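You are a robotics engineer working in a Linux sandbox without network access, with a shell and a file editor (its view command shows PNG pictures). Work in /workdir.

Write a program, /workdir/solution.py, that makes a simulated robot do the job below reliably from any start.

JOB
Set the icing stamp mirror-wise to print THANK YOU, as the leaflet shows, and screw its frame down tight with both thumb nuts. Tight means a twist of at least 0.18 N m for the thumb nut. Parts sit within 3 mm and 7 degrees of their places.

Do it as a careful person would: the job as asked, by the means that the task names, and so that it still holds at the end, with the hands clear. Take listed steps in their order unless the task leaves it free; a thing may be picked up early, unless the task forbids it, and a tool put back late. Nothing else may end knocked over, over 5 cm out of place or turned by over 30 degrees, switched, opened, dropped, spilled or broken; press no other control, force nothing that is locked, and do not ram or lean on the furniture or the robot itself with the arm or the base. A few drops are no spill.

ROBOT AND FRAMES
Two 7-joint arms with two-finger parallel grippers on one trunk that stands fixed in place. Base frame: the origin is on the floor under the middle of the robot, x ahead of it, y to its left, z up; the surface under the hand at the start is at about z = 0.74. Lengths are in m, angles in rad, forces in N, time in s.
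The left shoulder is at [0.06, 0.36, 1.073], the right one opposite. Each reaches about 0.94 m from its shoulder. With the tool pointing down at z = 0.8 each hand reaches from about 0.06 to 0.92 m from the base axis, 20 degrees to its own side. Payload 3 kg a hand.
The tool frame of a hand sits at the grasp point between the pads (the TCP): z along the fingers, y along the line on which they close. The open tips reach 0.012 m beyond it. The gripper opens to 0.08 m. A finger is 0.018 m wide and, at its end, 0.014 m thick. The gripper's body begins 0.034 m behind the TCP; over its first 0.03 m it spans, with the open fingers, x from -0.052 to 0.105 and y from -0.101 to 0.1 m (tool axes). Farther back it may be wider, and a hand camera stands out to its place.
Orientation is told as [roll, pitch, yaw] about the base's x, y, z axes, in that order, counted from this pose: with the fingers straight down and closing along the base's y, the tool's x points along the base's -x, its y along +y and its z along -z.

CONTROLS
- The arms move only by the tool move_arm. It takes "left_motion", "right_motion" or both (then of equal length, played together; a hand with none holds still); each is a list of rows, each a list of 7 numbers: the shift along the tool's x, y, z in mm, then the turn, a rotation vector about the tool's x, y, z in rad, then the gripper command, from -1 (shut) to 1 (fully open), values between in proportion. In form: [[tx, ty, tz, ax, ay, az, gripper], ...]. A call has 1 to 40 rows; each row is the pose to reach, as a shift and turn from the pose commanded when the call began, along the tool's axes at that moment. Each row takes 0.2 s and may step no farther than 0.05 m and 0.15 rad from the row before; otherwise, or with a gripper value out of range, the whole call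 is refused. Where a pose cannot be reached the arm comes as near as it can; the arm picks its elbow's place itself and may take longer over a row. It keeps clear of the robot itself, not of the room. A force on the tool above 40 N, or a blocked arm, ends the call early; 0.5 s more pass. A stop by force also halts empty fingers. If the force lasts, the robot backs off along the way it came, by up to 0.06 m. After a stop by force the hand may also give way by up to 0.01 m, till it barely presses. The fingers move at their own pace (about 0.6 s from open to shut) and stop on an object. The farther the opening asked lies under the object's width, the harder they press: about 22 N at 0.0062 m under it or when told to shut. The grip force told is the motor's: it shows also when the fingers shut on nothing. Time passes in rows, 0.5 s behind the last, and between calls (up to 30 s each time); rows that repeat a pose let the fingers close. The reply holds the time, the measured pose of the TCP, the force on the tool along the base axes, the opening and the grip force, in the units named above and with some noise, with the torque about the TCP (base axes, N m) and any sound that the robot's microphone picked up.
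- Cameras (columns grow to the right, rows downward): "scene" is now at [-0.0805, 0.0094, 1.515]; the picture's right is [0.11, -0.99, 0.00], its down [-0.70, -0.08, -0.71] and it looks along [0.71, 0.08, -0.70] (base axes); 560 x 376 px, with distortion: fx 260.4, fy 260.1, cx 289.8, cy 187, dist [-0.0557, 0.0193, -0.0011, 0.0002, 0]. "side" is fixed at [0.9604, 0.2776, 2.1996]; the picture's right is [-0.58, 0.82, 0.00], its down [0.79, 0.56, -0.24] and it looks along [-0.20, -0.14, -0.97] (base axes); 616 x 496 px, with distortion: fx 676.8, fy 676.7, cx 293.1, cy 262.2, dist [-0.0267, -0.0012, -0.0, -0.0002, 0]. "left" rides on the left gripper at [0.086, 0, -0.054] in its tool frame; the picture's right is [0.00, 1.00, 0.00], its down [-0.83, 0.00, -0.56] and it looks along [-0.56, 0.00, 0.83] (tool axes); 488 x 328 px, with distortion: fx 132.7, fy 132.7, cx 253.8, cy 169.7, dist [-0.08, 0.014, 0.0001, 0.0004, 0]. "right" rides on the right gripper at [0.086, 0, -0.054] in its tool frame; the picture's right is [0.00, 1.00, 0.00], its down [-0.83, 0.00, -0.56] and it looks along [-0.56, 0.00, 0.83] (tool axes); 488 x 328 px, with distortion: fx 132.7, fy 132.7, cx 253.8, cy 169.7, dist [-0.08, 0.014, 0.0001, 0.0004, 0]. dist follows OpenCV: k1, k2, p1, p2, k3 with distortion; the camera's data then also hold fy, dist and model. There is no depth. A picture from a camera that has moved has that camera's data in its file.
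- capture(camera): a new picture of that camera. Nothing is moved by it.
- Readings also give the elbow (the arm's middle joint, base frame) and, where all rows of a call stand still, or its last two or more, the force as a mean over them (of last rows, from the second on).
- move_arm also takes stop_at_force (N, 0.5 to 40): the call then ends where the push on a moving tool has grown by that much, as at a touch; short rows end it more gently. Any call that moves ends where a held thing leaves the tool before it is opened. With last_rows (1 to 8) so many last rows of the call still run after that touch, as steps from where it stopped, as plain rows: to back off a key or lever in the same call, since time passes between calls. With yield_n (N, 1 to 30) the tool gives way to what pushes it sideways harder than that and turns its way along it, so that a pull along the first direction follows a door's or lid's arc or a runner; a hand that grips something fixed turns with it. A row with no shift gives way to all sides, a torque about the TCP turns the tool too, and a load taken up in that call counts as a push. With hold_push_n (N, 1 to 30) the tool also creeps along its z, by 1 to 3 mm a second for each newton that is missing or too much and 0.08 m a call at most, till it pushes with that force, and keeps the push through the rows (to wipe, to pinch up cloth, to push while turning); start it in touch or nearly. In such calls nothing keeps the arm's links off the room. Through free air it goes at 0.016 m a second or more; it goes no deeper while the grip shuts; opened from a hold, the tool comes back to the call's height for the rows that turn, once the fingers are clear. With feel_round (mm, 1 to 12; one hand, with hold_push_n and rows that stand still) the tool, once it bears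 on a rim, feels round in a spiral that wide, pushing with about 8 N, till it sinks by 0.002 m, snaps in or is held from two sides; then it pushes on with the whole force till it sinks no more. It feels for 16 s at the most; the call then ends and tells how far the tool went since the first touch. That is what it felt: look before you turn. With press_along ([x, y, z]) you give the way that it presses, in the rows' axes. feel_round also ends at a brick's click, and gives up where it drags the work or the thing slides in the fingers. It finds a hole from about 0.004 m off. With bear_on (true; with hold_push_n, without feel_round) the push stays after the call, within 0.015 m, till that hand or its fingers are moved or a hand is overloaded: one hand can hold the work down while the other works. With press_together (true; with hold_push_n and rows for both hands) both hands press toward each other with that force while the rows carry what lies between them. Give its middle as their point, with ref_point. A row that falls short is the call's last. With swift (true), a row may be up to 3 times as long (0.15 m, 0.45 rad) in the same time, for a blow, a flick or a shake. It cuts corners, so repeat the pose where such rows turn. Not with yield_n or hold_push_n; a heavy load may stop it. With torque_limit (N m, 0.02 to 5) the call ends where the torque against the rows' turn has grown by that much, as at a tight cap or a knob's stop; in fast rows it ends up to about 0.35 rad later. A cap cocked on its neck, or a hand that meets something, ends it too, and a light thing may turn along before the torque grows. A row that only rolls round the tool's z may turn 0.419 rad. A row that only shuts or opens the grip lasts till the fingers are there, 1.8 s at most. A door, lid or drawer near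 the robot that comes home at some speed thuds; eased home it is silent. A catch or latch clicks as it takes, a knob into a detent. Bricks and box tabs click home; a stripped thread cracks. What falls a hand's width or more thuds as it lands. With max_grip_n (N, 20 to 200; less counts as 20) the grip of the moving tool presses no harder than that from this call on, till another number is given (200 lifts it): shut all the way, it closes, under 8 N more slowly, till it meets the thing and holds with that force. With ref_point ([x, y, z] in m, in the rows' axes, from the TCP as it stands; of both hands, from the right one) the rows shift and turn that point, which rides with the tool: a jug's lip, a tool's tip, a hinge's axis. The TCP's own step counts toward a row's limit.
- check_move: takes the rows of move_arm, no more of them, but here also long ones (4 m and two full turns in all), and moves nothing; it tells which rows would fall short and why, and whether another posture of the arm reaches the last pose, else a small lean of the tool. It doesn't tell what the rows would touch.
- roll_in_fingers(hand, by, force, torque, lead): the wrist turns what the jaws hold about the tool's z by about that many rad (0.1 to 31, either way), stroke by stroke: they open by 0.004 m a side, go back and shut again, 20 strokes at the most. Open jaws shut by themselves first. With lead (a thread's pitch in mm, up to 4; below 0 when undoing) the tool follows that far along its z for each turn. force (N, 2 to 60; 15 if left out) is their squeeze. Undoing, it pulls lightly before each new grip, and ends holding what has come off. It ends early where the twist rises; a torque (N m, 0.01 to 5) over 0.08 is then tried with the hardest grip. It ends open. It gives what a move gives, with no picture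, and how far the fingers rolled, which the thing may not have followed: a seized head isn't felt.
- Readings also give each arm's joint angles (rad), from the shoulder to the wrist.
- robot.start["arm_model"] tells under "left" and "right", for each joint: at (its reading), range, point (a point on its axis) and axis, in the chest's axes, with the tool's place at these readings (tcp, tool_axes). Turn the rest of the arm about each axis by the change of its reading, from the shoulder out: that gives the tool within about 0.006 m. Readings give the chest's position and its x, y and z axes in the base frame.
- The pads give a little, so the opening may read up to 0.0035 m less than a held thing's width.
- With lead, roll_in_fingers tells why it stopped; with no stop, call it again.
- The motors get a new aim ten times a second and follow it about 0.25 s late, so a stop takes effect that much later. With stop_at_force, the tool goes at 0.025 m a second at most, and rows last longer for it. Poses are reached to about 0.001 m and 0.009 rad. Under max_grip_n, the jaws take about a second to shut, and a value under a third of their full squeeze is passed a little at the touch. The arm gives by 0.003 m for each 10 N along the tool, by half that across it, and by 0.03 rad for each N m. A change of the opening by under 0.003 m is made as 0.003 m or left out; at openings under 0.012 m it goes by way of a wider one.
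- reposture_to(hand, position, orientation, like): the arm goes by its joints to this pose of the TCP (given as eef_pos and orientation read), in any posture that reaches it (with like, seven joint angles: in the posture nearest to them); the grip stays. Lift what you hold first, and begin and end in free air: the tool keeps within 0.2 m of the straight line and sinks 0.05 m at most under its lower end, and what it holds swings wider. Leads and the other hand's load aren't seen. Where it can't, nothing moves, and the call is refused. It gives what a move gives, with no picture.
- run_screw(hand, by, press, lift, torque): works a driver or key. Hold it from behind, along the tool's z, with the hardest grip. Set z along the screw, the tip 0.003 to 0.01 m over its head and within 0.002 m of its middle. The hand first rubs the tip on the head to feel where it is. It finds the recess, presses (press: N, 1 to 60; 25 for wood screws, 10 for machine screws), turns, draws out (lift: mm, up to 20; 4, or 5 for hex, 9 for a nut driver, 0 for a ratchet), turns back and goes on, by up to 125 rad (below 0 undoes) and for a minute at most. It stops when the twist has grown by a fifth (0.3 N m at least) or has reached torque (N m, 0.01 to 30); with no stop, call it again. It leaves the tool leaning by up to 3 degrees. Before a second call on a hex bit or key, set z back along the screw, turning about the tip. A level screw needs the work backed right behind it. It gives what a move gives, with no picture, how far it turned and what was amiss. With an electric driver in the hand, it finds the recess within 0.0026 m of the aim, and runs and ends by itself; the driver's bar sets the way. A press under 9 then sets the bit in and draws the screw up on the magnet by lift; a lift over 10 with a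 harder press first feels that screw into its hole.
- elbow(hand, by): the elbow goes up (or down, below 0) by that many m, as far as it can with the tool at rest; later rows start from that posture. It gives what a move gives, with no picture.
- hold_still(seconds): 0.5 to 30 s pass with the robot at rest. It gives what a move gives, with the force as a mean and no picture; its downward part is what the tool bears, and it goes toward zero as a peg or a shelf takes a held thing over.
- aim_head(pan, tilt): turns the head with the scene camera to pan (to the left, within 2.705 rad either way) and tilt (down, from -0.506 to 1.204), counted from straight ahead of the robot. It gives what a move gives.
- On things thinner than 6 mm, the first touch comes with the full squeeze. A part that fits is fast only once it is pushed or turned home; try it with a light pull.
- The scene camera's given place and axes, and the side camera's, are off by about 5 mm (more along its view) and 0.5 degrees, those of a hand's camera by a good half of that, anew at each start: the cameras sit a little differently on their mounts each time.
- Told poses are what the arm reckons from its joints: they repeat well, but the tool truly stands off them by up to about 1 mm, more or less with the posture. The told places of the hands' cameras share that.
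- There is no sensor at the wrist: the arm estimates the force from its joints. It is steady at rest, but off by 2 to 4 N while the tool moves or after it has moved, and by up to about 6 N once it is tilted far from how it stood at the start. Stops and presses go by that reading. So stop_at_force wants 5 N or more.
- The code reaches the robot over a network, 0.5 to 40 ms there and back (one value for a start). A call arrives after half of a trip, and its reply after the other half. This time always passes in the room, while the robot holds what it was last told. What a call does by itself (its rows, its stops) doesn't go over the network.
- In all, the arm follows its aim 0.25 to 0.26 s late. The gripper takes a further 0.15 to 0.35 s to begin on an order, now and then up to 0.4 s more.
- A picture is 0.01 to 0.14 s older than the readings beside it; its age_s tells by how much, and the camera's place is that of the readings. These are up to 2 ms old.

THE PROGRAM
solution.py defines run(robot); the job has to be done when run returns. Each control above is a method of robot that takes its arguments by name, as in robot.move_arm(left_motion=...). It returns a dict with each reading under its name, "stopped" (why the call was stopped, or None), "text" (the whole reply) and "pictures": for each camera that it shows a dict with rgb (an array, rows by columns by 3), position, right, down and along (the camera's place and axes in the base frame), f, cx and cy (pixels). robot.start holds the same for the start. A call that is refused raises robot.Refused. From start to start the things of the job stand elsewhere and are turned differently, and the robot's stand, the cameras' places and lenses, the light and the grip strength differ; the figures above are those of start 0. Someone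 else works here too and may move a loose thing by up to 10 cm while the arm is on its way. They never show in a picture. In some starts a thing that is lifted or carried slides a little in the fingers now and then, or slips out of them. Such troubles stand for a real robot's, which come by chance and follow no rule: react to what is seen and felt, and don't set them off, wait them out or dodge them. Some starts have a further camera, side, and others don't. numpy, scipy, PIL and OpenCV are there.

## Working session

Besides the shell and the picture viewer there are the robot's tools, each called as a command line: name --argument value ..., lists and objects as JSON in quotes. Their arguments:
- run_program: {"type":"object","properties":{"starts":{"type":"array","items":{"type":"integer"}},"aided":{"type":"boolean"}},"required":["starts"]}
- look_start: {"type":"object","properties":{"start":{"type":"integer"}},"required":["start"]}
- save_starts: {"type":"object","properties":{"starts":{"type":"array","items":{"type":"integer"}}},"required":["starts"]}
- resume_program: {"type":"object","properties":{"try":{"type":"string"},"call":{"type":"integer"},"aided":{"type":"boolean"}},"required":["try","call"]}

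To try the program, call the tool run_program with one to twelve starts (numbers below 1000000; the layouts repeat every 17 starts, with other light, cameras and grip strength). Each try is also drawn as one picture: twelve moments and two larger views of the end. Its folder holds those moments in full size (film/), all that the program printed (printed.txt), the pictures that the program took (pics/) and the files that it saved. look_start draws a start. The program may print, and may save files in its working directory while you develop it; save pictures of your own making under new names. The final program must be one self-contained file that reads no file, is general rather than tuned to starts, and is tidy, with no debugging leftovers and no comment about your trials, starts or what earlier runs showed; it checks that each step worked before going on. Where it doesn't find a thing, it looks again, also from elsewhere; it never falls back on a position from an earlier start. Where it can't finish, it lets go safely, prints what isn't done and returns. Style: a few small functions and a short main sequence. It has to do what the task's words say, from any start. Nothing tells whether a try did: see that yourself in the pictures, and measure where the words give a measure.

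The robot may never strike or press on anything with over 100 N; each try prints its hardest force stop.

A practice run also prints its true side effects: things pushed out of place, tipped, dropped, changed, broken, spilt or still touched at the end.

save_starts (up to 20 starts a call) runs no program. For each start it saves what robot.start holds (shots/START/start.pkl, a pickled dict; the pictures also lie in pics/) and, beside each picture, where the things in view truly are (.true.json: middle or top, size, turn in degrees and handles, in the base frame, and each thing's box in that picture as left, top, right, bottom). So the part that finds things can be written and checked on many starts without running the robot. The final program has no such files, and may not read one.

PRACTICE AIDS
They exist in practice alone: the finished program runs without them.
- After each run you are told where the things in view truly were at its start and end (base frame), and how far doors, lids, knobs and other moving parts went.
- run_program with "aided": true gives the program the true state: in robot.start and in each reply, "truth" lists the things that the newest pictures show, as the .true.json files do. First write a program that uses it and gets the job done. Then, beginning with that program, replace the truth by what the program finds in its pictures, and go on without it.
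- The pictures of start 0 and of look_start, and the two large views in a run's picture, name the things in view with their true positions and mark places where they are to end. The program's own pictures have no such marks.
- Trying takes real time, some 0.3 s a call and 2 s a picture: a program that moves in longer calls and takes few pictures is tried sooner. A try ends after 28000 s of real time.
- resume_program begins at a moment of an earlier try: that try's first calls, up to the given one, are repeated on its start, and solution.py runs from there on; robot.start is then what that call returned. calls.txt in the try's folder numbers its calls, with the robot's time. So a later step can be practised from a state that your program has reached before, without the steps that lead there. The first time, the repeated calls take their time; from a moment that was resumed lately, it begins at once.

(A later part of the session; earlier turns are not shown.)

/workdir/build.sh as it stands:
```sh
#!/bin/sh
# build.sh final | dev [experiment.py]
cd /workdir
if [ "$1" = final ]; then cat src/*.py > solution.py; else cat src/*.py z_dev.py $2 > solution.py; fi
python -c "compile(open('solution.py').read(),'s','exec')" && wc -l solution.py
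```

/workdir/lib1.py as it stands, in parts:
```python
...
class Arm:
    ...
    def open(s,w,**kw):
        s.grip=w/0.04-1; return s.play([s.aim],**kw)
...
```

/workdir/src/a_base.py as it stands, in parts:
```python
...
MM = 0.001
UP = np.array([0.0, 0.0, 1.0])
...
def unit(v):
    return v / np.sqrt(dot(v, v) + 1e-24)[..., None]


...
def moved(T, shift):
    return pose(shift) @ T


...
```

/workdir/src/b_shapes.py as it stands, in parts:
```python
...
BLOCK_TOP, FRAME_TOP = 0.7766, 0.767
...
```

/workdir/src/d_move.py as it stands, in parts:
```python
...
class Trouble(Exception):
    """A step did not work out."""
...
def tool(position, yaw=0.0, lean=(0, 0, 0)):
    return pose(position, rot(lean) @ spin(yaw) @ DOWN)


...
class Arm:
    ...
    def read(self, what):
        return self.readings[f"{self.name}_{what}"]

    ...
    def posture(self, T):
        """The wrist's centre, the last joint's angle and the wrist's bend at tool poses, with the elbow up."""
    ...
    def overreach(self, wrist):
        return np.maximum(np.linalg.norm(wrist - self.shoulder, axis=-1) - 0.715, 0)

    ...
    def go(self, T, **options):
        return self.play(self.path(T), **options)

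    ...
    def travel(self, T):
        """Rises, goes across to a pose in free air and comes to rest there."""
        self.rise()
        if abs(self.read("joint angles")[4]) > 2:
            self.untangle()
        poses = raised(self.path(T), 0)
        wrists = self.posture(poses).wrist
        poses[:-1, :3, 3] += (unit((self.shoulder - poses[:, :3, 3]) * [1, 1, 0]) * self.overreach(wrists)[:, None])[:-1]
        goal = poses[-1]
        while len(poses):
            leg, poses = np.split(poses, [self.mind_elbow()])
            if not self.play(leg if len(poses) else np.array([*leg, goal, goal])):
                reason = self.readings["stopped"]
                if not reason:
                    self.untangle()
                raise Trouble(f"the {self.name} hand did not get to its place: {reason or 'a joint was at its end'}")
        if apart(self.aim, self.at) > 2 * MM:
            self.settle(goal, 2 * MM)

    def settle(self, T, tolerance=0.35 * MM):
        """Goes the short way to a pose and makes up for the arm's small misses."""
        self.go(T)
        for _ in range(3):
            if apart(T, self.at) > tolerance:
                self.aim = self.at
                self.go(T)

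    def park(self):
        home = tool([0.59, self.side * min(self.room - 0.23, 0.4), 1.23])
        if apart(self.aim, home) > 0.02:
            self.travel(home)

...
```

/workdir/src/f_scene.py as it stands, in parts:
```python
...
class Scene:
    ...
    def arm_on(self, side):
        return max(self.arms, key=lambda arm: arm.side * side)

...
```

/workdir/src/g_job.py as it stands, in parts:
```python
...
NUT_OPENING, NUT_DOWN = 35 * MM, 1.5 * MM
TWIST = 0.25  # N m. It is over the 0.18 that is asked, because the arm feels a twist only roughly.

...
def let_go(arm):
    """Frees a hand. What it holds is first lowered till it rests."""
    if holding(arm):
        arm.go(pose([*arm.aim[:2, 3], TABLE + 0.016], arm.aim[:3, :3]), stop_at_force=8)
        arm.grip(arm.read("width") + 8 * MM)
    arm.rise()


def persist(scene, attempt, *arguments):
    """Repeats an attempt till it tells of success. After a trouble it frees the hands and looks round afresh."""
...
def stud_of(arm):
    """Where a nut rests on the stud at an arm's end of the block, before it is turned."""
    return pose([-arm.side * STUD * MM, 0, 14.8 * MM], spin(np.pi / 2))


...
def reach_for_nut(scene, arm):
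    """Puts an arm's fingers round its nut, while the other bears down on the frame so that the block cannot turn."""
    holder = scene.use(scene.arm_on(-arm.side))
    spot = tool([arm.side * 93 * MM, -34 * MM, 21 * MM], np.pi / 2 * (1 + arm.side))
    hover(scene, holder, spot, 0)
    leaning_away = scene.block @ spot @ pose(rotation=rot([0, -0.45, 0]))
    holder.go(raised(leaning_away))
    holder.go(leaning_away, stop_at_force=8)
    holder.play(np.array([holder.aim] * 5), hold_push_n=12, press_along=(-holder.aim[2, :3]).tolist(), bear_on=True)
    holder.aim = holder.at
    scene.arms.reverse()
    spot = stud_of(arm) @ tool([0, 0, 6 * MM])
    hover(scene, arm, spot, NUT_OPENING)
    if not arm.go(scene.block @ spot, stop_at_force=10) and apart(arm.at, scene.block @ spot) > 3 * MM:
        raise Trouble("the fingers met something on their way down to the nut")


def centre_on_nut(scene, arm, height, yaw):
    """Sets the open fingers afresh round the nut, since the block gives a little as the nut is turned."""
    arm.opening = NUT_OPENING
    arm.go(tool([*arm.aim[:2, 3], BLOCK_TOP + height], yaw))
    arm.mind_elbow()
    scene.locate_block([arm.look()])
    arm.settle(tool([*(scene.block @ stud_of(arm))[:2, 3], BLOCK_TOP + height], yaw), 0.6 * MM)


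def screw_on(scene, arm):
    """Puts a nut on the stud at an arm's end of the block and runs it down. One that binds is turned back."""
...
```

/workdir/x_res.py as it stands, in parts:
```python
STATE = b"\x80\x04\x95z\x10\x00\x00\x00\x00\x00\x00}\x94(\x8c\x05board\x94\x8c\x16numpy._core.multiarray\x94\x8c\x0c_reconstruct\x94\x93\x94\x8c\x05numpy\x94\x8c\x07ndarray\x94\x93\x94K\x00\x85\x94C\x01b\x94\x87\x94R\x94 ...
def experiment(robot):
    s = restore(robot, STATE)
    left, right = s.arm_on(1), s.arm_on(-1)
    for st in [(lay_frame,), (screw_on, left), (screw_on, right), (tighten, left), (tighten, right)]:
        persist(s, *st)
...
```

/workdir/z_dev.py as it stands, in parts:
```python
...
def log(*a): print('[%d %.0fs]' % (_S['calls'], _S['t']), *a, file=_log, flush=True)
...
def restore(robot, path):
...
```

```bash
cd /workdir; grep -n "STATE frame" runs/038_start67/log.txt; awk '/STATE frame/{f=1} f' runs/038_start67/log.txt | cut -c1-330 | grep -v "  locate\|   true" | tail -120
```

```text
236:[905 1399s] STATE frame
[905 1399s] STATE frame
[909 1402s]  take right (560.8 -46.1 780.8 yaw 88.3 lean -0) open 14 cost 0.0
[913 1408s]  held [  0.68 -50.5   12.51] width 0.0028 27.1
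[916 1411s]   in hand stamp frame [ -0.1  -50.94   9.5 ] yaw -92.0 tilt 1 w 0.0028
[919 1414s]   go True (692.1 -49.7 792.4 yaw 88.8 lean -0) err [ 0.16 -0.24  0.85] F [-0.7, -0.4, -1.1]
[920 1414s]   in hand letter o tile [  0.35 -28.61   9.64] yaw -91.0 tilt 0 w 0.0028
[920 1414s]  lower_frame True (0.8 -0.9 1.6 yaw 0.3 tilt 1.1) TRUE stamp frame d=[ 1.1 -0.1  2.9] yaw -92.0 tilt 0
[927 1423s]   rim 0.76 (-0.2 -0.0 0.5 yaw 0.2 tilt 0.6)
[927 1423s]  check_frame True (0.0 0.0 0.0 yaw 0.0 tilt 0.0) TRUE stamp frame d=[-0.2  0.2  4.5] yaw -91.0 tilt 0
[927 1423s] STATE screw_onleft
[933 1434s]  gap left inf thumb nut [0.743, 0.135, 0.757] yaw -165.0 tilt 0; thumb nut [0.69, -0.203, 0.757] yaw -129.0 tilt 0;
[933 1434s] STATE bring nut
[944 1446s] examine left nut -> nut 0.92 (742.8 134.2 757.5 yaw 1.2 tilt 0.0) TRUE thumb nut d=[ 0.2  0.8 -0.5] yaw -165.0 tilt 0
[944 1446s]  take left (742.8 134.2 766.5 yaw 1.2 lean 0) open 46 cost 3.5
[954 1463s]  held [-0.09  0.    9.1 ] width 0.0255 26.8
[958 1467s]   in hand thumb nut [0.34 0.86 8.8 ] yaw -167.0 tilt 0 w 0.0255
[959 1468s]   go True (745.7 41.6 808.5 yaw -1.1 lean 0) err [-0.1 -1.2 -0.5] F [-0.2, -0.8, -0.2]
[964 1472s]   go True (745.7 41.6 800.0 yaw -1.1 lean 0) err [ 0.4  0.5 -0. ] F [-0.2, -1.3, -2.7]
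[967 1474s]    looks nut 1.00
[967 1474s]  check True (-95.0 0.2 14.8 yaw 92.1 tilt 0.0) TRUE thumb nut d=[-0.8  0.8 -0.4] yaw -167.0 tilt 0
[980 1497s]  holder [[0.708, -0.142, 0.7937], [-1.9, -0.8, 13.3], [-0.004, -0.452, 1.548], [0.345, -0.3528, 1.2331]] (744.2 -52.6 776.6 yaw -91.3 tilt 0.0)
[985 1564s]     roll_in_fingers ['fingers rolled: 19.722', 'strokes: 7']
[985 1564s]  roll False (745.1 42.4 795.4 yaw 129.1 lean 1) 0.0409 [0.19, -0.09, -0.02] [[0.7083, -0.1422, 0.7937], [1.3, -0.3, 12.6], [-0.005, -0.452, 1.55]]
[990 1639s]     roll_in_fingers ['fingers rolled: 19.722', 'strokes: 7']
[990 1639s]  roll False (744.5 43.0 795.6 yaw 129.4 lean -0) 0.0412 [0.17, -0.07, -0.1] [[0.7083, -0.1421, 0.7939], [0.6, -0.7, 12.5], [-0.005, -0.452, 1.55]]
[995 1678s]     roll_in_fingers ['fingers rolled: 5.742', 'strokes: 4', 'stopped: the twist at the wrist rose to the torque asked for']
[995 1678s]  roll True (745.0 42.3 798.0 yaw -152.2 lean 0) 0.0403 [0.28, 0.16, -0.08] [[0.7083, -0.1423, 0.7939], [0.6, -1.3, 12.0], [-0.005, -0.452, 1.55]]
[1004 1693s]  gap left -2.2709051088596333 thumb nut [0.746, 0.043, 0.785] yaw 163.0 tilt 0; thumb nut [0.69, -0.203, 0.757] yaw -129.0 tilt 0;
[1004 1693s] screw_on left True thumb nut [0.746, 0.043, 0.785] yaw 163.0 tilt 0; thumb nut [0.69, -0.203, 0.757] yaw -129.0 tilt 0; stamp block [0.744, -0.051, 0.771] yaw -91.0 tilt 0; stamp frame [0.744, -0.051, 0.784] yaw -91.0 tilt 0;
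[1004 1693s] STATE screw_onright
[1010 1704s]  gap right inf thumb nut [0.746, 0.043, 0.785] yaw 163.0 tilt 0; thumb nut [0.69, -0.203, 0.757] yaw -129.0 tilt 0;
[1010 1704s] STATE bring nut
[1019 1715s] examine right nut -> nut 0.92 (689.5 -202.5 757.5 yaw 2.6 tilt 0.0) TRUE thumb nut d=[ 0.5 -0.5 -0.5] yaw -129.0 tilt 0
[1019 1715s]  take right (689.5 -202.5 766.5 yaw 13.9 lean 0) open 46 cost 3.5
[1027 1730s]  held [0.06 0.   9.1 ] width 0.026 26.6
[1031 1734s]   in hand thumb nut [-0.26  0.09  9.5 ] yaw -144.0 tilt 0 w 0.026
[1032 1736s]   go True (741.5 -145.1 808.5 yaw -1.1 lean 0) err [0.34 0.45 0.9 ] F [1.1, -1.4, -0.6]
[1037 1740s]     move_arm ["stopped in row 1 (right hand): the force on the tool changed by as much as was asked; the commanded pose now lies on the row's line, as far along as the tool got"]
[1037 1740s]   go False (741.5 -145.1 800.0 yaw -1.1 lean 0) err [-0.16 -0.35 -0.3 ] F [-0.3, -1.6, 0.2]
[1040 1742s]    looks nut 1.00
[1040 1742s]  check True (94.8 -0.6 14.8 yaw 91.6 tilt 0.0) TRUE thumb nut d=[ 1.4  0.8 -0.4] yaw -144.0 tilt 0
[1057 1765s]  holder [[0.7142, 0.0408, 0.7946], [-2.5, -0.2, 11.3], [0.007, -0.445, -1.592], [0.3481, 0.287, 1.2089]] (743.9 -51.4 776.6 yaw -91.3 tilt 0.0)
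[1065 1833s]     roll_in_fingers ['fingers rolled: 17.453', 'strokes: 7']
[1065 1833s]  roll False (741.4 -145.7 796.3 yaw -99.9 lean 1) 0.0409 [-0.09, -0.24, -0.11] [[0.715, 0.0408, 0.7947], [-0.2, -1.6, 11.8], [0.01, -0.447, -1.593]]
[1069 1901s]     roll_in_fingers ['fingers rolled: 17.453', 'strokes: 7']
[1069 1901s]  roll False (740.3 -146.5 795.5 yaw -101.0 lean 1) 0.0409 [0.06, -0.18, -0.06] [[0.7152, 0.0412, 0.7946], [-0.5, -1.3, 11.6], [0.01, -0.447, -1.593]]
[1073 1944s]     roll_in_fingers ['fingers rolled: 6.301', 'strokes: 5', 'stopped: the twist at the wrist rose to the torque asked for']
[1073 1944s]  roll True (739.4 -146.2 798.1 yaw -10.8 lean 0) 0.0403 [-0.08, -0.19, -0.11] [[0.7152, 0.0411, 0.7946], [-0.1, -1.4, 11.7], [0.01, -0.447, -1.593]]
[1082 1954s]  gap right -1.8668488889727053 thumb nut [0.747, 0.042, 0.785] yaw 162.0 tilt 0; thumb nut [0.74, -0.146, 0.785] yaw -173.0 tilt 0;
[1082 1954s] screw_on right True thumb nut [0.747, 0.042, 0.785] yaw 162.0 tilt 0; thumb nut [0.74, -0.146, 0.785] yaw -173.0 tilt 0; stamp block [0.744, -0.052, 0.771] yaw -92.0 tilt 0; stamp frame [0.744, -0.052, 0.784] yaw -92.0 tilt 0;
[1082 1954s] STATE tightenleft
[1088 1964s]   go True (705.7 -142.9 797.6 yaw 87.9 lean -26) err [ 0.49  0.57 -0.6 ] F [0.6, -0.7, 1.7]
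[1094 1973s]   go True (747.6 40.7 797.4 yaw -1.9 lean 0) err [-1.59 -0.85  0.7 ] F [-0.6, -0.3, -1.3]
[1094 1973s]  holder [[0.707, -0.1429, 0.7935], [-0.8, -0.5, 11.9], [-0.005, -0.447, 1.538], [0.3502, -0.393, 1.22]] (744.5 -53.2 776.6 yaw -91.9 tilt 0.0)
[1101 1981s]     move_arm ['stopped in row 10 (left hand): the torque grew by the amount asked; the commanded pose is now the measured one']
[1109 1989s]     move_arm ['stopped in row 7 (left hand): the torque grew by the amount asked; the commanded pose is now the measured one']
[1117 1996s]     move_arm ['stopped in row 7 (left hand): the torque grew by the amount asked; the commanded pose is now the measured one']
[1118 1997s]  wring (0.21, 3, 6) True
[1122 2001s]     move_arm ['stopped in row 8 (left hand): the torque grew by the amount asked; the commanded pose is now the measured one']
[1127 2006s]     move_arm ['stopped in row 9 (left hand): the torque grew by the amount asked; the commanded pose is now the measured one']
[1135 2014s]     move_arm ['stopped in row 9 (left hand): the torque grew by the amount asked; the commanded pose is now the measured one']
[1136 2016s]  wring (0.35, 3, 6) True
[1143 2024s]  gap left -1.9215477838901984 thumb nut [0.75, 0.041, 0.785] yaw 157.0 tilt 0; thumb nut [0.741, -0.146, 0.785] yaw -174.0 tilt 0;
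[1143 2024s] tighten left True thumb nut [0.75, 0.041, 0.785] yaw 157.0 tilt 0; thumb nut [0.741, -0.146, 0.785] yaw -174.0 tilt 0; stamp block [0.746, -0.053, 0.771] yaw -93.0 tilt 0; stamp frame [0.745, -0.052, 0.784] yaw -92.0 tilt 0;
[1143 2024s] STATE tightenright
[1149 2033s]   go True (716.0 40.9 797.6 yaw -92.7 lean -26) err [ 0.76 -0.02 -0.2 ] F [-0.2, -1.3, -1.3]
[1150 2034s]     move_arm ['stops so far: 1, the hardest at 40 N', 'stopped in row 2 (left hand): the force on the tool passed its limit at 40 N (the readings are from after the stop); the commanded pose is now the measured one']
[1151 2037s]     move_arm ['stops so far: 1, the hardest at 40 N']
[1152 2038s]     move_arm ['stops so far: 1, the hardest at 40 N']
[1154 2040s]     move_arm ['stops so far: 1, the hardest at 40 N']
[1154 2040s]   go True (741.3 -145.8 797.4 yaw -2.4 lean 0) err [0.02 0.01 0.1 ] F [0.9, 0.3, 0.5]
[1154 2040s]  holder [[0.7169, 0.0413, 0.795], [0.6, -1.4, -1.1], [-0.002, -0.452, -1.62], [0.3572, 0.3109, 1.199]] (745.2 -51.9 776.6 yaw -92.4 tilt 0.0)
[1155 2042s]     move_arm ['stops so far: 1, the hardest at 40 N']
[1156 2042s]     elbow ['stops so far: 1, the hardest at 40 N']
[1158 2043s]     move_arm ['stops so far: 1, the hardest at 40 N']
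[1159 2046s]     move_arm ['stops so far: 1, the hardest at 40 N', 'stopped in row 8 (right hand): the torque grew by the amount asked; the commanded pose is now the measured one']
[1160 2046s]     move_arm ['stops so far: 1, the hardest at 40 N']
[1161 2047s]     move_arm ['stops so far: 1, the hardest at 40 N']
[1162 2048s]     elbow ['stops so far: 1, the hardest at 40 N']
[1164 2049s]     move_arm ['stops so far: 1, the hardest at 40 N']
[1165 2051s]     move_arm ['stops so far: 1, the hardest at 40 N', 'stopped in row 8 (right hand): the torque grew by the amount asked; the commanded pose is now the measured one']
[1166 2052s]     move_arm ['stops so far: 1, the hardest at 40 N']
[1167 2053s]     move_arm ['stops so far: 1, the hardest at 40 N']
[1168 2054s]     elbow ['stops so far: 1, the hardest at 40 N']
[1170 2054s]     move_arm ['stops so far: 1, the hardest at 40 N']
[1171 2057s]     move_arm ['stops so far: 1, the hardest at 40 N', 'stopped in row 8 (right hand): the torque grew by the amount asked; the commanded pose is now the measured one']
[1172 2058s]     move_arm ['stops so far: 1, the hardest at 40 N']
[1172 2058s]  wring (0.21, 3, 6) True
[1173 2059s]     move_arm ['stops so far: 1, the hardest at 40 N']
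[1174 2059s]     elbow ['stops so far: 1, the hardest at 40 N']
[1176 2060s]     move_arm ['stops so far: 1, the hardest at 40 N']
[1177 2065s]     move_arm ['stops so far: 1, the hardest at 40 N']
[1178 2066s]     move_arm ['stops so far: 1, the hardest at 40 N']
[1179 2068s]     move_arm ['stops so far: 1, the hardest at 40 N']
[1180 2069s]     elbow ['stops so far: 1, the hardest at 40 N']
[1181 2069s] TROUBLE in locate a part of the stamp is not where it was seen
[1181 2069s] let_go right False
[1182 2070s]     move_arm ['stops so far: 1, the hardest at 40 N']
[1182 2070s] let_go left False
[1183 2071s]     move_arm ['stops so far: 1, the hardest at 40 N']
[1184 2072s]     elbow ['stops so far: 1, the hardest at 40 N']
[1185 2074s]     move_arm ['stops so far: 1, the hardest at 40 N']
[1186 2076s]     move_arm ['stops so far: 1, the hardest at 40 N']
[1187 2077s]     elbow ['stops so far: 1, the hardest at 40 N']
[1188 2080s]     move_arm ['stops so far: 1, the hardest at 40 N']
[1190 2083s]     move_arm ['stops so far: 1, the hardest at 40 N']
[1191 2084s]     move_arm ['stops so far: 1, the hardest at 40 N']
[1192 2086s]     move_arm ['stops so far: 1, the hardest at 40 N']
[1193 2086s] overview (707.7 -52.5 752.0 yaw -91.7 tilt 0.0) (806.2 -79.0 776.6 yaw -134.5 tilt 0.0) (806.2 -79.0 779.5 yaw -134.5 tilt 0.0)
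[1193 2086s] STATE tightenright
[1194 2088s]     move_arm ['stops so far: 1, the hardest at 40 N']
[1195 2091s]     move_arm ['stops so far: 1, the hardest at 40 N']
[1195 2091s] let_go left False
[1196 2094s]     move_arm ['stops so far: 1, the hardest at 40 N']
[1197 2096s]     move_arm ['stops so far: 1, the hardest at 40 N']
[1197 2096s] let_go right False
[1197 2096s] END real 2512 cpu 332 pictures 201 rss 537 elbows 0.3981 -0.4341 190 j5 0.663 j6 0.351
```

View /workdir/runs/038_start67/film.png

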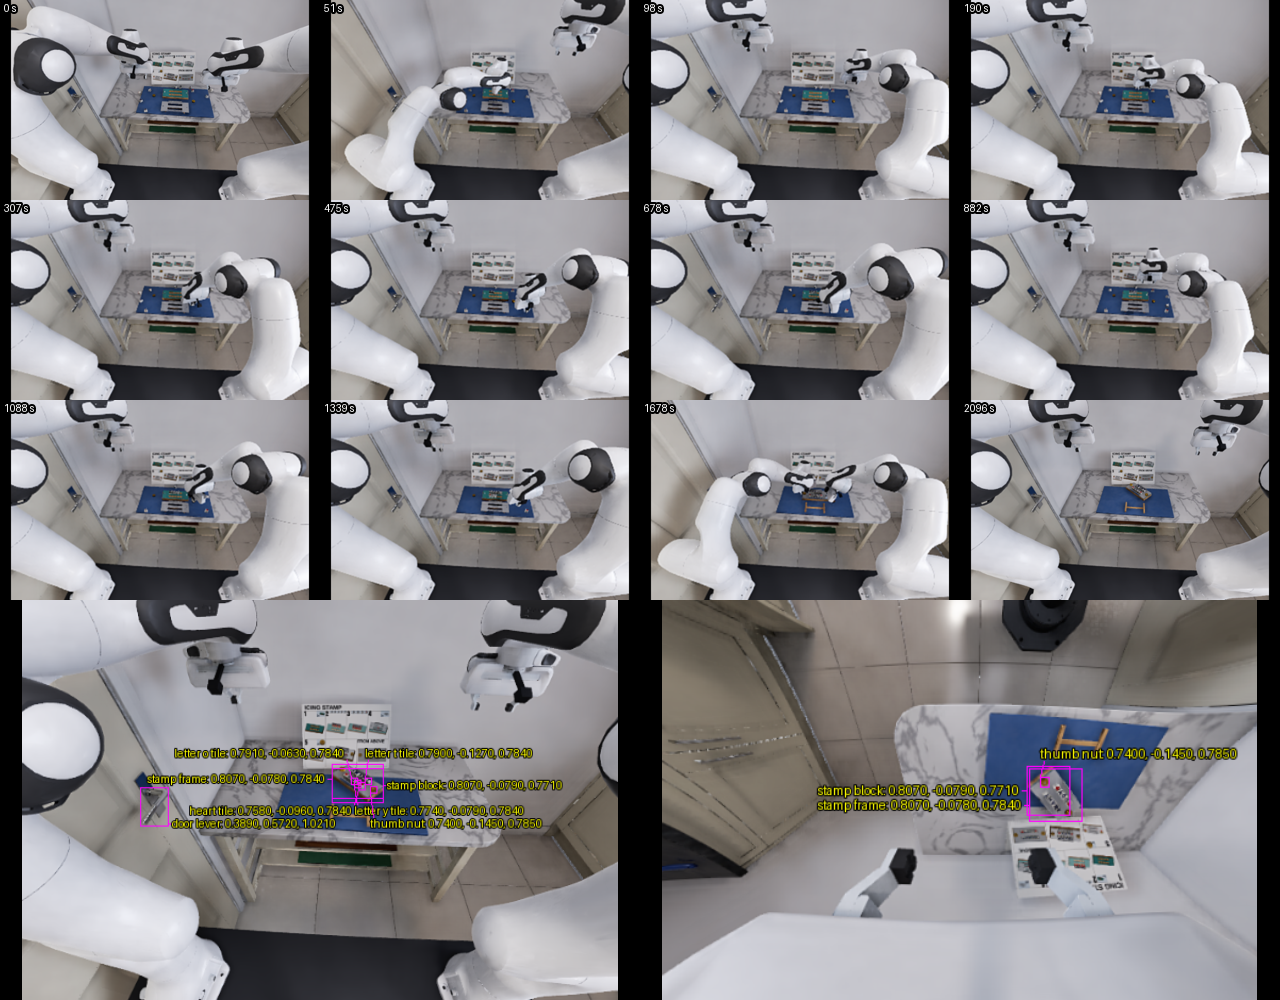

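```bash
cd /workdir && sed -n 1144,1156p runs/038_start67/calls.txt | cut -c1-400; sed -n 1192,1200p runs/038_start67/calls.txt | cut -c1-300; grep -h "holder" runs/03[68]_*/log.txt | cut -c1-150; grep -n "TROUBLE\|leant\|ELBOW\|UNTANGLE" runs/038_*/log.txt | cut -c1-220 | head -50
```

```text
1144 2027.3 s move_arm
1145 2028.4 s elbow
1146 2029.5 s move_arm
1147 2029.5 s capture
1148 2030.9 s move_arm
1149 2032.9 s move_arm
1150 2033.8 s move_arm
1151 2036.8 s move_arm
1152 2038.3 s move_arm
1153 2038.3 s capture
1154 2040.4 s move_arm
1155 2041.7 s move_arm
1156 2042.5 s elbow
1192 2086.1 s move_arm
1193 2086.1 s capture
1194 2088.3 s move_arm
1195 2090.9 s move_arm
1196 2093.8 s move_arm
1197 2095.5 s move_arm
[596 885s]  holder [[0.7316, 0.0185, 0.7941], [0.7, -0.1, 11.0], [-0.007, -0.452, 1.593], [0.365, -0.2869, 1.163]] (761.5 111.1 776.6 yaw -88.4 tilt 0
[663 1133s]  holder [[0.7231, 0.2026, 0.7939], [-3.8, 0.0, 12.9], [0.005, -0.45, -1.522], [0.342, 0.355, 1.2381]] (760.3 112.2 776.6 yaw -87.9 tilt 0.
[694 1321s]  holder [[0.7313, 0.0186, 0.794], [0.8, 1.7, 12.3], [-0.004, -0.449, 1.606], [0.3691, -0.2951, 1.1579]] (761.2 111.9 776.6 yaw -87.9 tilt 
[754 1396s]  holder [[0.7334, 0.2028, 0.794], [-2.8, 0.1, 12.7], [0.003, -0.45, -1.572], [0.3511, 0.4062, 1.2139]] (766.8 110.9 776.6 yaw -90.8 tilt 0
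[727 1083s]  holder [[0.7202, -0.1094, 0.7944], [-1.9, 0.1, 11.8], [-0.002, -0.447, 1.597], [0.347, -0.3129, 1.2229]] (751.6 -17.3 776.6 yaw -88.4 til
[798 1332s]  holder [[0.714, 0.0742, 0.794], [-0.7, -2.1, 12.3], [0.004, -0.452, -1.536], [0.3419, 0.2892, 1.222]] (750.5 -15.4 776.6 yaw -87.7 tilt 0
[835 1532s]  holder [[0.7222, -0.108, 0.7943], [-1.9, -1.0, 12.4], [-0.004, -0.45, 1.607], [0.3531, -0.3341, 1.2162]] (751.8 -16.6 776.6 yaw -87.8 til
[899 1599s]  holder [[0.7233, 0.0738, 0.794], [-1.9, -3.1, 11.2], [0.007, -0.449, -1.566], [0.3561, 0.327, 1.2061]] (756.4 -17.6 776.6 yaw -90.0 tilt 
[824 1264s]  holder [[0.6978, -0.0431, 0.7934], [0.0, -2.4, 11.7], [-0.003, -0.45, 1.426], [0.354, -0.3301, 1.2129]] (744.8 43.1 776.6 yaw -98.8 tilt 
[926 1612s]  holder [[0.7254, 0.1396, 0.794], [-5.2, 2.1, 12.3], [0.007, -0.446, -1.716], [0.3591, 0.386, 1.2009]] (744.5 43.8 776.6 yaw -99.1 tilt 0.
[966 1836s]  holder [[0.6965, -0.0418, 0.7936], [-1.4, -1.9, 11.8], [-0.007, -0.45, 1.412], [0.3471, -0.309, 1.221]] (744.8 42.9 776.6 yaw -99.4 tilt 
[1020 1896s]  holder [[0.7329, 0.1389, 0.7941], [-2.5, 2.8, 12.1], [0.005, -0.449, -1.749], [0.3618, 0.3791, 1.1949]] (747.6 41.9 776.6 yaw -100.8 til
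[856 1195s]  holder [[0.7171, -0.1478, 0.794], [-2.2, 0.9, 11.9], [-0.003, -0.454, 1.541], [0.3498, -0.3722, 1.223]] (753.0 -56.9 776.6 yaw -91.3 tilt
[956 1532s]  holder [[0.7201, 0.0377, 0.7946], [0.1, 0.9, 12.0], [0.005, -0.454, -1.592], [0.3552, 0.3009, 1.2]] (752.8 -56.6 776.6 yaw -91.2 tilt 0.0
[989 1725s]  holder [[0.7167, -0.1488, 0.7939], [-0.8, -1.3, 12.9], [-0.005, -0.447, 1.536], [0.3519, -0.3938, 1.215]] (751.9 -58.0 776.6 yaw -91.6 ti
[1048 1792s]  holder [[0.7334, 0.0352, 0.7945], [0.0, 0.9, 11.1], [0.001, -0.45, -1.651], [0.369, 0.3271, 1.1729]] (760.0 -60.6 776.6 yaw -95.4 tilt 0
[766 1150s]  holder [[0.7064, -0.0387, 0.7933], [-0.5, -1.4, 12.3], [-0.002, -0.447, 1.38], [0.3419, -0.2862, 1.22]] (758.6 45.6 776.6 yaw -101.1 tilt
[841 1395s]  holder [[0.7466, 0.1433, 0.7942], [-0.6, -0.8, 11.4], [0.007, -0.448, -1.778], [0.3581, 0.317, 1.201]] (759.2 45.5 776.6 yaw -101.9 tilt 
[881 1688s]  holder [[0.7029, -0.0356, 0.7933], [-0.2, -1.9, 12.8], [-0.003, -0.449, 1.333], [0.3562, -0.331, 1.207]] (757.5 46.5 776.6 yaw -103.7 til
[957 1790s]  holder [[0.7599, 0.1413, 0.7942], [-3.0, 0.0, 11.5], [0.0, -0.448, -1.881], [0.371, 0.3449, 1.1729]] (763.2 42.6 776.6 yaw -107.2 tilt 0.
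[783 1162s]  holder [[0.7119, -0.1406, 0.7939], [-2.7, -1.4, 12.4], [-0.007, -0.447, 1.56], [0.3469, -0.3589, 1.2281]] (747.2 -50.4 776.6 yaw -91.0 ti
[861 1456s]  holder [[0.7137, 0.0421, 0.794], [-1.0, 1.5, 11.4], [0.002, -0.448, -1.578], [0.352, 0.301, 1.2058]] (746.0 -48.7 776.6 yaw -90.2 tilt 0.
[899 1695s]  holder [[0.7105, -0.14, 0.794], [-3.1, 0.6, 11.5], [-0.004, -0.449, 1.553], [0.349, -0.373, 1.224]] (746.1 -48.6 776.6 yaw -90.7 tilt 0.0
[955 1757s]  holder [[0.7208, 0.0436, 0.794], [-0.1, 2.8, 12.3], [0.004, -0.447, -1.607], [0.3649, 0.335, 1.187]] (748.9 -50.0 776.6 yaw -92.0 tilt 0.
[622 943s]  holder [[0.7198, -0.0171, 0.7938], [-5.0, -1.2, 12.0], [-0.009, -0.45, 1.574], [0.3541, -0.286, 1.195]] (752.9 74.5 776.6 yaw -89.3 tilt 0
[697 1200s]  holder [[0.7179, 0.167, 0.7937], [-2.1, -0.2, 11.4], [0.009, -0.448, -1.554], [0.3411, 0.33, 1.237]] (752.2 75.0 776.6 yaw -89.5 tilt 0.0
[734 1407s]  holder [[0.7189, -0.0177, 0.7936], [-4.2, -1.9, 12.0], [-0.005, -0.449, 1.574], [0.366, -0.322, 1.181]] (752.4 74.8 776.6 yaw -89.4 tilt 
[789 1479s]  holder [[0.7304, 0.1653, 0.7943], [-2.0, 1.0, 11.2], [0.005, -0.454, -1.611], [0.356, 0.397, 1.2059]] (759.0 72.4 776.6 yaw -93.2 tilt 0.
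[700 1020s]  holder [[0.7162, -0.1496, 0.7935], [-1.5, 0.6, 12.5], [0.0, -0.447, 1.565], [0.3481, -0.3619, 1.2269]] (749.8 -54.9 776.6 yaw -89.6 tilt 
[790 1303s]  holder [[0.7143, 0.0364, 0.7942], [-2.3, 0.7, 11.9], [0.005, -0.447, -1.553], [0.3421, 0.2688, 1.211]] (748.4 -55.7 776.6 yaw -89.1 tilt 
[825 1506s]  holder [[0.7196, -0.1493, 0.7937], [-4.1, 1.1, 13.0], [-0.007, -0.447, 1.606], [0.354, -0.395, 1.2102]] (751.3 -54.8 776.6 yaw -88.6 tilt
[883 1570s]  holder [[0.7231, 0.0356, 0.794], [-2.1, 0.3, 12.1], [0.007, -0.454, -1.571], [0.3632, 0.3241, 1.188]] (754.9 -57.7 776.6 yaw -90.7 tilt 0
[677 996s]  holder [[0.7175, -0.0515, 0.7939], [-1.6, 0.8, 12.8], [-0.005, -0.449, 1.561], [0.342, -0.2741, 1.213]] (749.4 39.6 776.6 yaw -90.5 tilt 0
[754 1286s]  holder [[0.7181, 0.1316, 0.7937], [-1.7, 0.1, 11.9], [0.002, -0.447, -1.585], [0.35, 0.3479, 1.2231]] (751.9 38.7 776.6 yaw -90.5 tilt 0.
[794 1496s]  holder [[0.7183, -0.0532, 0.7938], [-3.0, -1.0, 11.8], [-0.003, -0.45, 1.564], [0.3571, -0.3199, 1.203]] (751.3 38.2 776.6 yaw -90.6 tilt
[857 1571s]  holder [[0.7316, 0.1307, 0.7937], [-3.1, 0.7, 12.0], [0.003, -0.445, -1.639], [0.3568, 0.3539, 1.2088]] (759.9 35.6 776.6 yaw -94.0 tilt 
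[811 1248s]  holder [[0.7261, 0.0132, 0.7942], [-0.9, 1.5, 11.9], [-0.002, -0.45, 1.571], [0.368, -0.304, 1.1639]] (757.6 103.7 776.6 yaw -90.1 tilt 0
[886 1494s]  holder [[0.7235, 0.1968, 0.794], [-1.6, -1.6, 12.5], [0.004, -0.452, -1.571], [0.3461, 0.3761, 1.23]] (758.0 105.5 776.6 yaw -89.8 tilt 0
[918 1699s]  holder [[0.7247, 0.0122, 0.7944], [-1.7, 0.4, 11.9], [-0.003, -0.454, 1.568], [0.3669, -0.3022, 1.168]] (757.7 104.1 776.6 yaw -89.9 tilt
[979 1768s]  holder [[0.7327, 0.1972, 0.7939], [-1.3, -1.9, 11.8], [0.005, -0.445, -1.609], [0.352, 0.409, 1.21]] (763.2 103.4 776.6 yaw -92.5 tilt 0.
[723 1083s]  holder [[0.7161, -0.0322, 0.7942], [-2.9, -2.4, 12.6], [-0.004, -0.45, 1.52], [0.3589, -0.3172, 1.1969]] (751.8 57.0 776.6 yaw -93.2 tilt
[866 1455s]  holder [[0.7209, 0.1517, 0.7937], [-3.1, 1.1, 12.3], [0.0, -0.447, -1.618], [0.3499, 0.3579, 1.223]] (752.3 57.6 776.6 yaw -92.6 tilt 0.0
[903 1650s]  holder [[0.7147, -0.0335, 0.7943], [-3.2, -2.1, 11.9], [-0.005, -0.448, 1.518], [0.3632, -0.3332, 1.1921]] (751.2 56.5 776.6 yaw -93.3 ti
[958 1711s]  holder [[0.7288, 0.1495, 0.7937], [-1.7, 0.2, 11.5], [0.004, -0.448, -1.644], [0.3549, 0.3649, 1.2129]] (756.1 55.3 776.6 yaw -94.3 tilt 
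[980 1497s]  holder [[0.708, -0.142, 0.7937], [-1.9, -0.8, 13.3], [-0.004, -0.452, 1.548], [0.345, -0.3528, 1.2331]] (744.2 -52.6 776.6 yaw -91.3 tilt
[1057 1765s]  holder [[0.7142, 0.0408, 0.7946], [-2.5, -0.2, 11.3], [0.007, -0.445, -1.592], [0.3481, 0.287, 1.2089]] (743.9 -51.4 776.6 yaw -91.3 til
[1094 1973s]  holder [[0.707, -0.1429, 0.7935], [-0.8, -0.5, 11.9], [-0.005, -0.447, 1.538], [0.3502, -0.393, 1.22]] (744.5 -53.2 776.6 yaw -91.9 tilt
[1154 2040s]  holder [[0.7169, 0.0413, 0.795], [0.6, -1.4, -1.1], [-0.002, -0.452, -1.62], [0.3572, 0.3109, 1.199]] (745.2 -51.9 776.6 yaw -92.4 tilt 
runs/038_start51/log.txt:13:[106 182s]     ELBOW move_arm [0.2989, 0.428, 1.285] [0.1129, -0.3689, 1.395] [0.6831, 0.3733, 0.8249] [0.59, -0.3995, 1.2297]
runs/038_start51/log.txt:25:[144 237s]     ELBOW move_arm [0.343, 0.4258, 1.223] [0.1129, -0.3689, 1.395] [0.7721, 0.3984, 0.8249] [0.5901, -0.3995, 1.2298]
runs/038_start51/log.txt:138:[518 810s]     ELBOW move_arm [0.308, 0.4292, 1.2751] [0.112, -0.3721, 1.3951] [0.7028, 0.3946, 0.8253] [0.59, -0.3994, 1.2301]
runs/038_start52/log.txt:58:[234 381s]     ELBOW move_arm [0.1161, 0.357, 1.395] [0.3, -0.496, 1.248] [0.5898, 0.2902, 1.2294] [0.697, -0.2682, 0.8354]
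runs/038_start52/log.txt:60:[235 384s]     ELBOW move_arm [0.1161, 0.357, 1.395] [0.3238, -0.4972, 1.2079] [0.5896, 0.2903, 1.2294] [0.6963, -0.2676, 0.7718]
runs/038_start52/log.txt:61:[236 385s]     ELBOW move_arm [0.1161, 0.357, 1.395] [0.3241, -0.4971, 1.2071] [0.5898, 0.2904, 1.2294] [0.6966, -0.2676, 0.7715]
runs/038_start52/log.txt:62:[237 386s]     ELBOW move_arm [0.1161, 0.357, 1.395] [0.3241, -0.4971, 1.2071] [0.5898, 0.2903, 1.2294] [0.6966, -0.2677, 0.7715]
runs/038_start52/log.txt:64:[238 387s]     ELBOW move_arm [0.1161, 0.357, 1.395] [0.3, -0.496, 1.2471] [0.59, 0.2901, 1.2293] [0.6969, -0.2681, 0.8339]
runs/038_start54/log.txt:33:[148 222s] TROUBLE in fit the K did not go into its place
runs/038_start58/log.txt:24:[138 224s]     ELBOW move_arm [0.271, 0.4371, 1.3099] [0.112, -0.368, 1.3951] [0.6295, 0.3741, 0.825] [0.59, -0.3999, 1.2295]
runs/038_start58/log.txt:27:[154 252s]     ELBOW move_arm [0.3091, 0.427, 1.2739] [0.112, -0.368, 1.3951] [0.7094, 0.3761, 0.8348] [0.59, -0.3998, 1.2295]
runs/038_start58/log.txt:28:[155 256s]     ELBOW move_arm [0.3319, 0.4301, 1.2391] [0.112, -0.368, 1.3951] [0.7095, 0.3764, 0.772] [0.59, -0.3999, 1.2295]
runs/038_start58/log.txt:29:[156 256s]     ELBOW move_arm [0.3319, 0.4301, 1.2391] [0.112, -0.368, 1.3951] [0.7094, 0.3764, 0.772] [0.59, -0.4, 1.2295]
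runs/038_start58/log.txt:30:[157 257s]     ELBOW move_arm [0.3321, 0.43, 1.2401] [0.112, -0.368, 1.3951] [0.7085, 0.3752, 0.7716] [0.59, -0.3999, 1.2295]
runs/038_start58/log.txt:31:[158 258s]     ELBOW move_arm [0.3321, 0.429, 1.2399] [0.112, -0.368, 1.3951] [0.7085, 0.3753, 0.7717] [0.59, -0.3999, 1.2295]
runs/038_start58/log.txt:33:[159 260s]     ELBOW move_arm [0.308, 0.4268, 1.2752] [0.112, -0.368, 1.3951] [0.7079, 0.375, 0.8349] [0.5899, -0.3999, 1.2295]
runs/038_start58/log.txt:81:[358 602s]     ELBOW move_arm [0.2619, 0.5129, 1.2789] [0.11, -0.377, 1.3949] [0.6121, 0.2833, 0.835] [0.5895, -0.4, 1.2308]
runs/038_start58/log.txt:83:[359 606s]     ELBOW move_arm [0.2881, 0.5191, 1.244] [0.11, -0.377, 1.3949] [0.6124, 0.2837, 0.7801] [0.5896, -0.4, 1.2308]
runs/038_start58/log.txt:86:[360 607s]     ELBOW move_arm [0.2881, 0.5191, 1.244] [0.1099, -0.3779, 1.395] [0.6124, 0.2837, 0.7801] [0.5896, -0.4001, 1.2308]
runs/038_start58/log.txt:87:[361 608s]     ELBOW move_arm [0.2619, 0.5139, 1.2779] [0.1098, -0.377, 1.3949] [0.6115, 0.2839, 0.8344] [0.5897, -0.4, 1.2307]
runs/038_start58/log.txt:89:[362 609s]     ELBOW elbow [0.2691, 0.43, 1.314] [0.11, -0.3779, 1.395] [0.6127, 0.2832, 0.8353] [0.5896, -0.4004, 1.2307]
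runs/038_start58/log.txt:179:[707 1121s]     ELBOW move_arm [0.3301, 0.428, 1.244] [0.1132, -0.363, 1.395] [0.7544, 0.3985, 0.8351] [0.5899, -0.3982, 1.2307]
runs/038_start58/log.txt:180:[708 1124s]     ELBOW move_arm [0.3489, 0.4302, 1.2089] [0.1132, -0.363, 1.395] [0.7547, 0.3989, 0.7723] [0.5898, -0.3982, 1.2307]
runs/038_start58/log.txt:181:[709 1125s]     ELBOW move_arm [0.3489, 0.4302, 1.2089] [0.1132, -0.363, 1.395] [0.7547, 0.399, 0.7723] [0.5898, -0.3981, 1.2307]
runs/038_start58/log.txt:182:[710 1126s]     ELBOW move_arm [0.3489, 0.4302, 1.2089] [0.1132, -0.363, 1.395] [0.7547, 0.399, 0.7723] [0.5898, -0.3982, 1.2307]
runs/038_start58/log.txt:184:[711 1127s]     ELBOW move_arm [0.33, 0.4288, 1.2429] [0.1132, -0.363, 1.395] [0.7549, 0.3986, 0.8353] [0.5901, -0.3981, 1.2306]
runs/038_start59/log.txt:256:[807 1371s] TROUBLE in travel the right hand did not get to its place: stopped in row 3 (right hand): the held thing left the tool; the commanded pose is now the measured one
runs/038_start67/log.txt:29:[149 241s] TROUBLE in travel the right hand did not get to its place: stopped in row 8 (right hand): the held thing left the tool; the commanded pose is now the measured one
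runs/038_start67/log.txt:100:[450 726s] TROUBLE in travel the right hand did not get to its place: stopped in row 3 (right hand): the held thing left the tool; the commanded pose is now the measured one
runs/038_start67/log.txt:145:[675 1093s] TROUBLE in travel the right hand did not get to its place: stopped in row 6 (right hand): the held thing left the tool; the commanded pose is now the measured one
runs/038_start67/log.txt:400:[1181 2069s] TROUBLE in locate a part of the stamp is not where it was seen
```

```bash
cd /workdir && python - <<'E'
import re
p='src/g_job.py'; s=open(p).read()
s=s.replace("spot = tool([arm.side * 93 * MM, -34 * MM, 21 * MM], np.pi / 2 * (1 + arm.side))","spot = tool([arm.side * 93 * MM, -34 * MM, 16 * MM], np.pi / 2 * (1 + arm.side))")
s=s.replace('''    arm.settle(tool([*(scene.block @ stud_of(arm))[:2, 3], BLOCK_TOP + height], yaw), 0.6 * MM)
''','''    arm.settle(tool([*(scene.block @ stud_of(arm))[:2, 3], BLOCK_TOP + height], yaw), 0.6 * MM)
    if arm.readings[f"{scene.arms[1].name}_contact_force"][2] < HOLD / 2:
        raise Trouble("the other hand does not hold the block down")
''')
s=s.replace("hold_push_n=12,","hold_push_n=HOLD,")
s=s.replace('''TWIST = 0.25''','''HOLD = 12  # N, with which one hand holds the block down while the other turns a nut.
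TWIST = 0.25''')
open(p,'w').write(s)
p='src/d_move.py'; s=open(p).read()
old='''        wrists = self.posture(poses).wrist
        poses[:-1, :3, 3] += (unit((self.shoulder - poses[:, :3, 3]) * [1, 1, 0]) * self.overreach(wrists)[:, None])[:-1]
'''
new='''        excess = self.overreach(self.posture(poses).wrist)
        poses[:, :3, 3] += unit((self.shoulder - poses[:, :3, 3]) * [1, 1, 0]) * np.maximum(excess - excess[-1], 0)[:, None]
'''
assert old in s
s=s.replace(old,new)
open(p,'w').write(s)
E
diff -r src src_bak5; cat x10.py; cat mkres.py; ls runs/038_start67/state_1*; grep -h " roll " runs/03[68]_*/log.txt | sed 's/.*\], \[\(.*\)\], \[.*/\1/' | awk -F, '{print $3}' | sort -n | head -3
```

```text
diff -r src/d_move.py src_bak5/d_move.py
154,155c154,155
<         excess = self.overreach(self.posture(poses).wrist)
<         poses[:, :3, 3] += unit((self.shoulder - poses[:, :3, 3]) * [1, 1, 0]) * np.maximum(excess - excess[-1], 0)[:, None]
---
>         wrists = self.posture(poses).wrist
>         poses[:-1, :3, 3] += (unit((self.shoulder - poses[:, :3, 3]) * [1, 1, 0]) * self.overreach(wrists)[:, None])[:-1]
diff -r src/g_job.py src_bak5/g_job.py
7d6
< HOLD = 12  # N, with which one hand holds the block down while the other turns a nut.
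66c65
<         if holding(arm) and arm.at[2, 3] < goal[2, 3] + 3 * MM:
---
>         if holding(arm) and arm.at[2, 3] < goal[2, 3] + 2 * MM:
294c293
<     spot = tool([arm.side * 93 * MM, -34 * MM, 16 * MM], np.pi / 2 * (1 + arm.side))
---
>     spot = tool([arm.side * 93 * MM, -34 * MM, 21 * MM], np.pi / 2 * (1 + arm.side))
299c298
<     holder.play(np.array([holder.aim] * 5), hold_push_n=HOLD, press_along=(-holder.aim[2, :3]).tolist(), bear_on=True)
---
>     holder.play(np.array([holder.aim] * 5), hold_push_n=12, press_along=(-holder.aim[2, :3]).tolist(), bear_on=True)
315,316d313
<     if arm.readings[f"{scene.arms[1].name}_contact_force"][2] < HOLD / 2:
<         raise Trouble("the other hand does not hold the block down")
def experiment(robot):
    s = restore(robot, STATE)
    left, right = s.arm_on(1), s.arm_on(-1)
    for st in [(lay_frame,), (screw_on, left), (screw_on, right), (tighten, left), (tighten, right)]:
        persist(s, *st)
    for arm in s.arms: let_go(arm); arm.park()
# usage: mkres.py state.pkl body.py -> x_res.py (STATE bytes + body)
import sys,pickle
open('x_res.py','w').write('STATE = %r\n'%open(sys.argv[1],'rb').read()+open(sys.argv[2]).read())
runs/038_start67/state_1004.pkl
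runs/038_start67/state_1010.pkl
runs/038_start67/state_104.pkl
runs/038_start67/state_1082.pkl
runs/038_start67/state_1143.pkl
runs/038_start67/state_1193.pkl
runs/038_start67/state_128.pkl
runs/038_start67/state_155.pkl
runs/038_start67/state_195.pkl
```

```bash
cd /workdir && cat > x11.py <<'E'
def experiment(robot):
    s = restore(robot, STATE)
    left, right = s.arm_on(1), s.arm_on(-1)
    real = reach_for_nut; once = []
    def broken(scene, arm):
        real(scene, arm)
        if not once:
            once.append(1); h = scene.arms[1]; h.go(moved(h.at, 4 * MM * UP)); log('INJECTED')
    globals()['reach_for_nut'] = broken
    for st in [(tighten, left), (tighten, right), (tighten, left), (tighten, right)]:
        persist(s, *st)
    for arm in s.arms: let_go(arm); arm.park()
E
python mkres.py runs/038_start67/state_1082.pkl x11.py && ./build.sh dev x_res.py; grep -h " roll " runs/03[68]_*/log.txt | head -2 | cut -c1-250; grep -h " roll " runs/03[68]_*/log.txt | python -c "
import sys,re,ast
print(sorted(ast.literal_eval(l[l.index('[['):])[1][2] for l in sys.stdin)[:8])"
```

```text
1631 solution.py
[601 952s]  roll False (759.0 204.9 795.8 yaw 139.3 lean 1) 0.041 [0.0, -0.02, 0.11] [[0.7316, 0.0185, 0.7941], [2.0, -0.3, 11.2], [-0.007, -0.452, 1.593]]
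[606 1045s]  roll True (754.7 205.2 796.6 yaw -151.5 lean -0) 0.0405 [0.2, 0.06, 0.02] [[0.7312, 0.0186, 0.7941], [-0.8, -1.1, 12.1], [-0.005, -0.452, 1.594]]Traceback (most recent call last):
  File "<string>", line 3, in <module>
    print(sorted(ast.literal_eval(l[l.index('[['):])[1][2] for l in sys.stdin)[:8])
          ~~~~~~^^^^^^^^^^^^^^^^^^^^^^^^^^^^^^^^^^^^^^^^^^^^^^^^^^^^^^^^^^^^^^
  File "<string>", line 3, in <genexpr>
    print(sorted(ast.literal_eval(l[l.index('[['):])[1][2] for l in sys.stdin)[:8])
                                    ~~~~~~~^^^^^^
ValueError: substring not found
```

resume_program --try "038_start67" --call 1082 --aided true

```text
start 67: the program ran to its end; ended at 2307 s after 282 calls; force stops 0; side effects: none; picture: runs/039_start67/film.png
truly, at the start (base frame, m): stamp block middle [0.767, -0.052, 0.771], turned -92.0 degrees; letter t tile middle [0.81, 0.18, 0.764], turned -6.0 degrees; letter h tile middle [0.851, -0.393, 0.751], turned 7.0 degrees; letter a tile middle [0.866, -0.19, 0.764], turned -100.0 degrees; letter n tile middle [0.67, 0.235, 0.764], turned -135.0 degrees; letter k tile middle [0.867, -0.102, 0.764], turned -111.0 degrees; heart tile middle [0.823, -0.21, 0.764], turned 6.0 degrees; letter y tile middle [0.87, -0.055, 0.764], turned 134.0 degrees; letter o tile middle [0.566, 0.179, 0.764], turned -170.0 degrees; letter u tile middle [0.754, -0.329, 0.764], turned 2.0 degrees; heart tile middle [0.778, 0.269, 0.75], turned 94.0 degrees; stamp frame middle [0.612, -0.047, 0.771], turned -92.0 degrees; thumb nut middle [0.743, 0.135, 0.757], turned -165.0 degrees; thumb nut middle [0.69, -0.203, 0.757], turned -129.0 degrees; frame rest middle [0.612, -0.047, 0.758], turned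 -92.0 degrees; blue prep board middle [0.707, -0.05, 0.746], turned -92.0 degrees
truly, at the end (base frame, m): stamp block middle [0.753, -0.056, 0.771], turned -97.0 degrees; letter t tile middle [0.769, -0.104, 0.784], turned -97.0 degrees; letter h tile middle [0.772, -0.082, 0.784], turned -97.0 degrees; letter a tile middle [0.775, -0.059, 0.784], turned -97.0 degrees; letter n tile middle [0.778, -0.036, 0.784], turned -97.0 degrees; letter k tile middle [0.781, -0.013, 0.784], turned -97.0 degrees; heart tile middle [0.737, -0.007, 0.784], turned -97.0 degrees; letter y tile middle [0.728, -0.076, 0.784], turned -97.0 degrees; letter o tile middle [0.731, -0.053, 0.784], turned -97.0 degrees; letter u tile middle [0.734, -0.03, 0.784], turned -97.0 degrees; heart tile middle [0.725, -0.099, 0.784], turned -97.0 degrees; stamp frame middle [0.753, -0.056, 0.784], turned -97.0 degrees; thumb nut middle [0.765, 0.037, 0.785], turned 152.0 degrees; thumb nut middle [0.741, -0.149, 0.785], turned 170.0 degrees; door lever middle [0.389, 0.572, 1.021], turned to -0.0 degrees (shut 0.0, open 40.0)
truly, parts that move: door lever turns from 0 (shut) to 40 (open) degrees: -0 at the start, -0 to -0 on the way, -0 at the end
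grip 27.6 elbow 0.356 troubles 1
```

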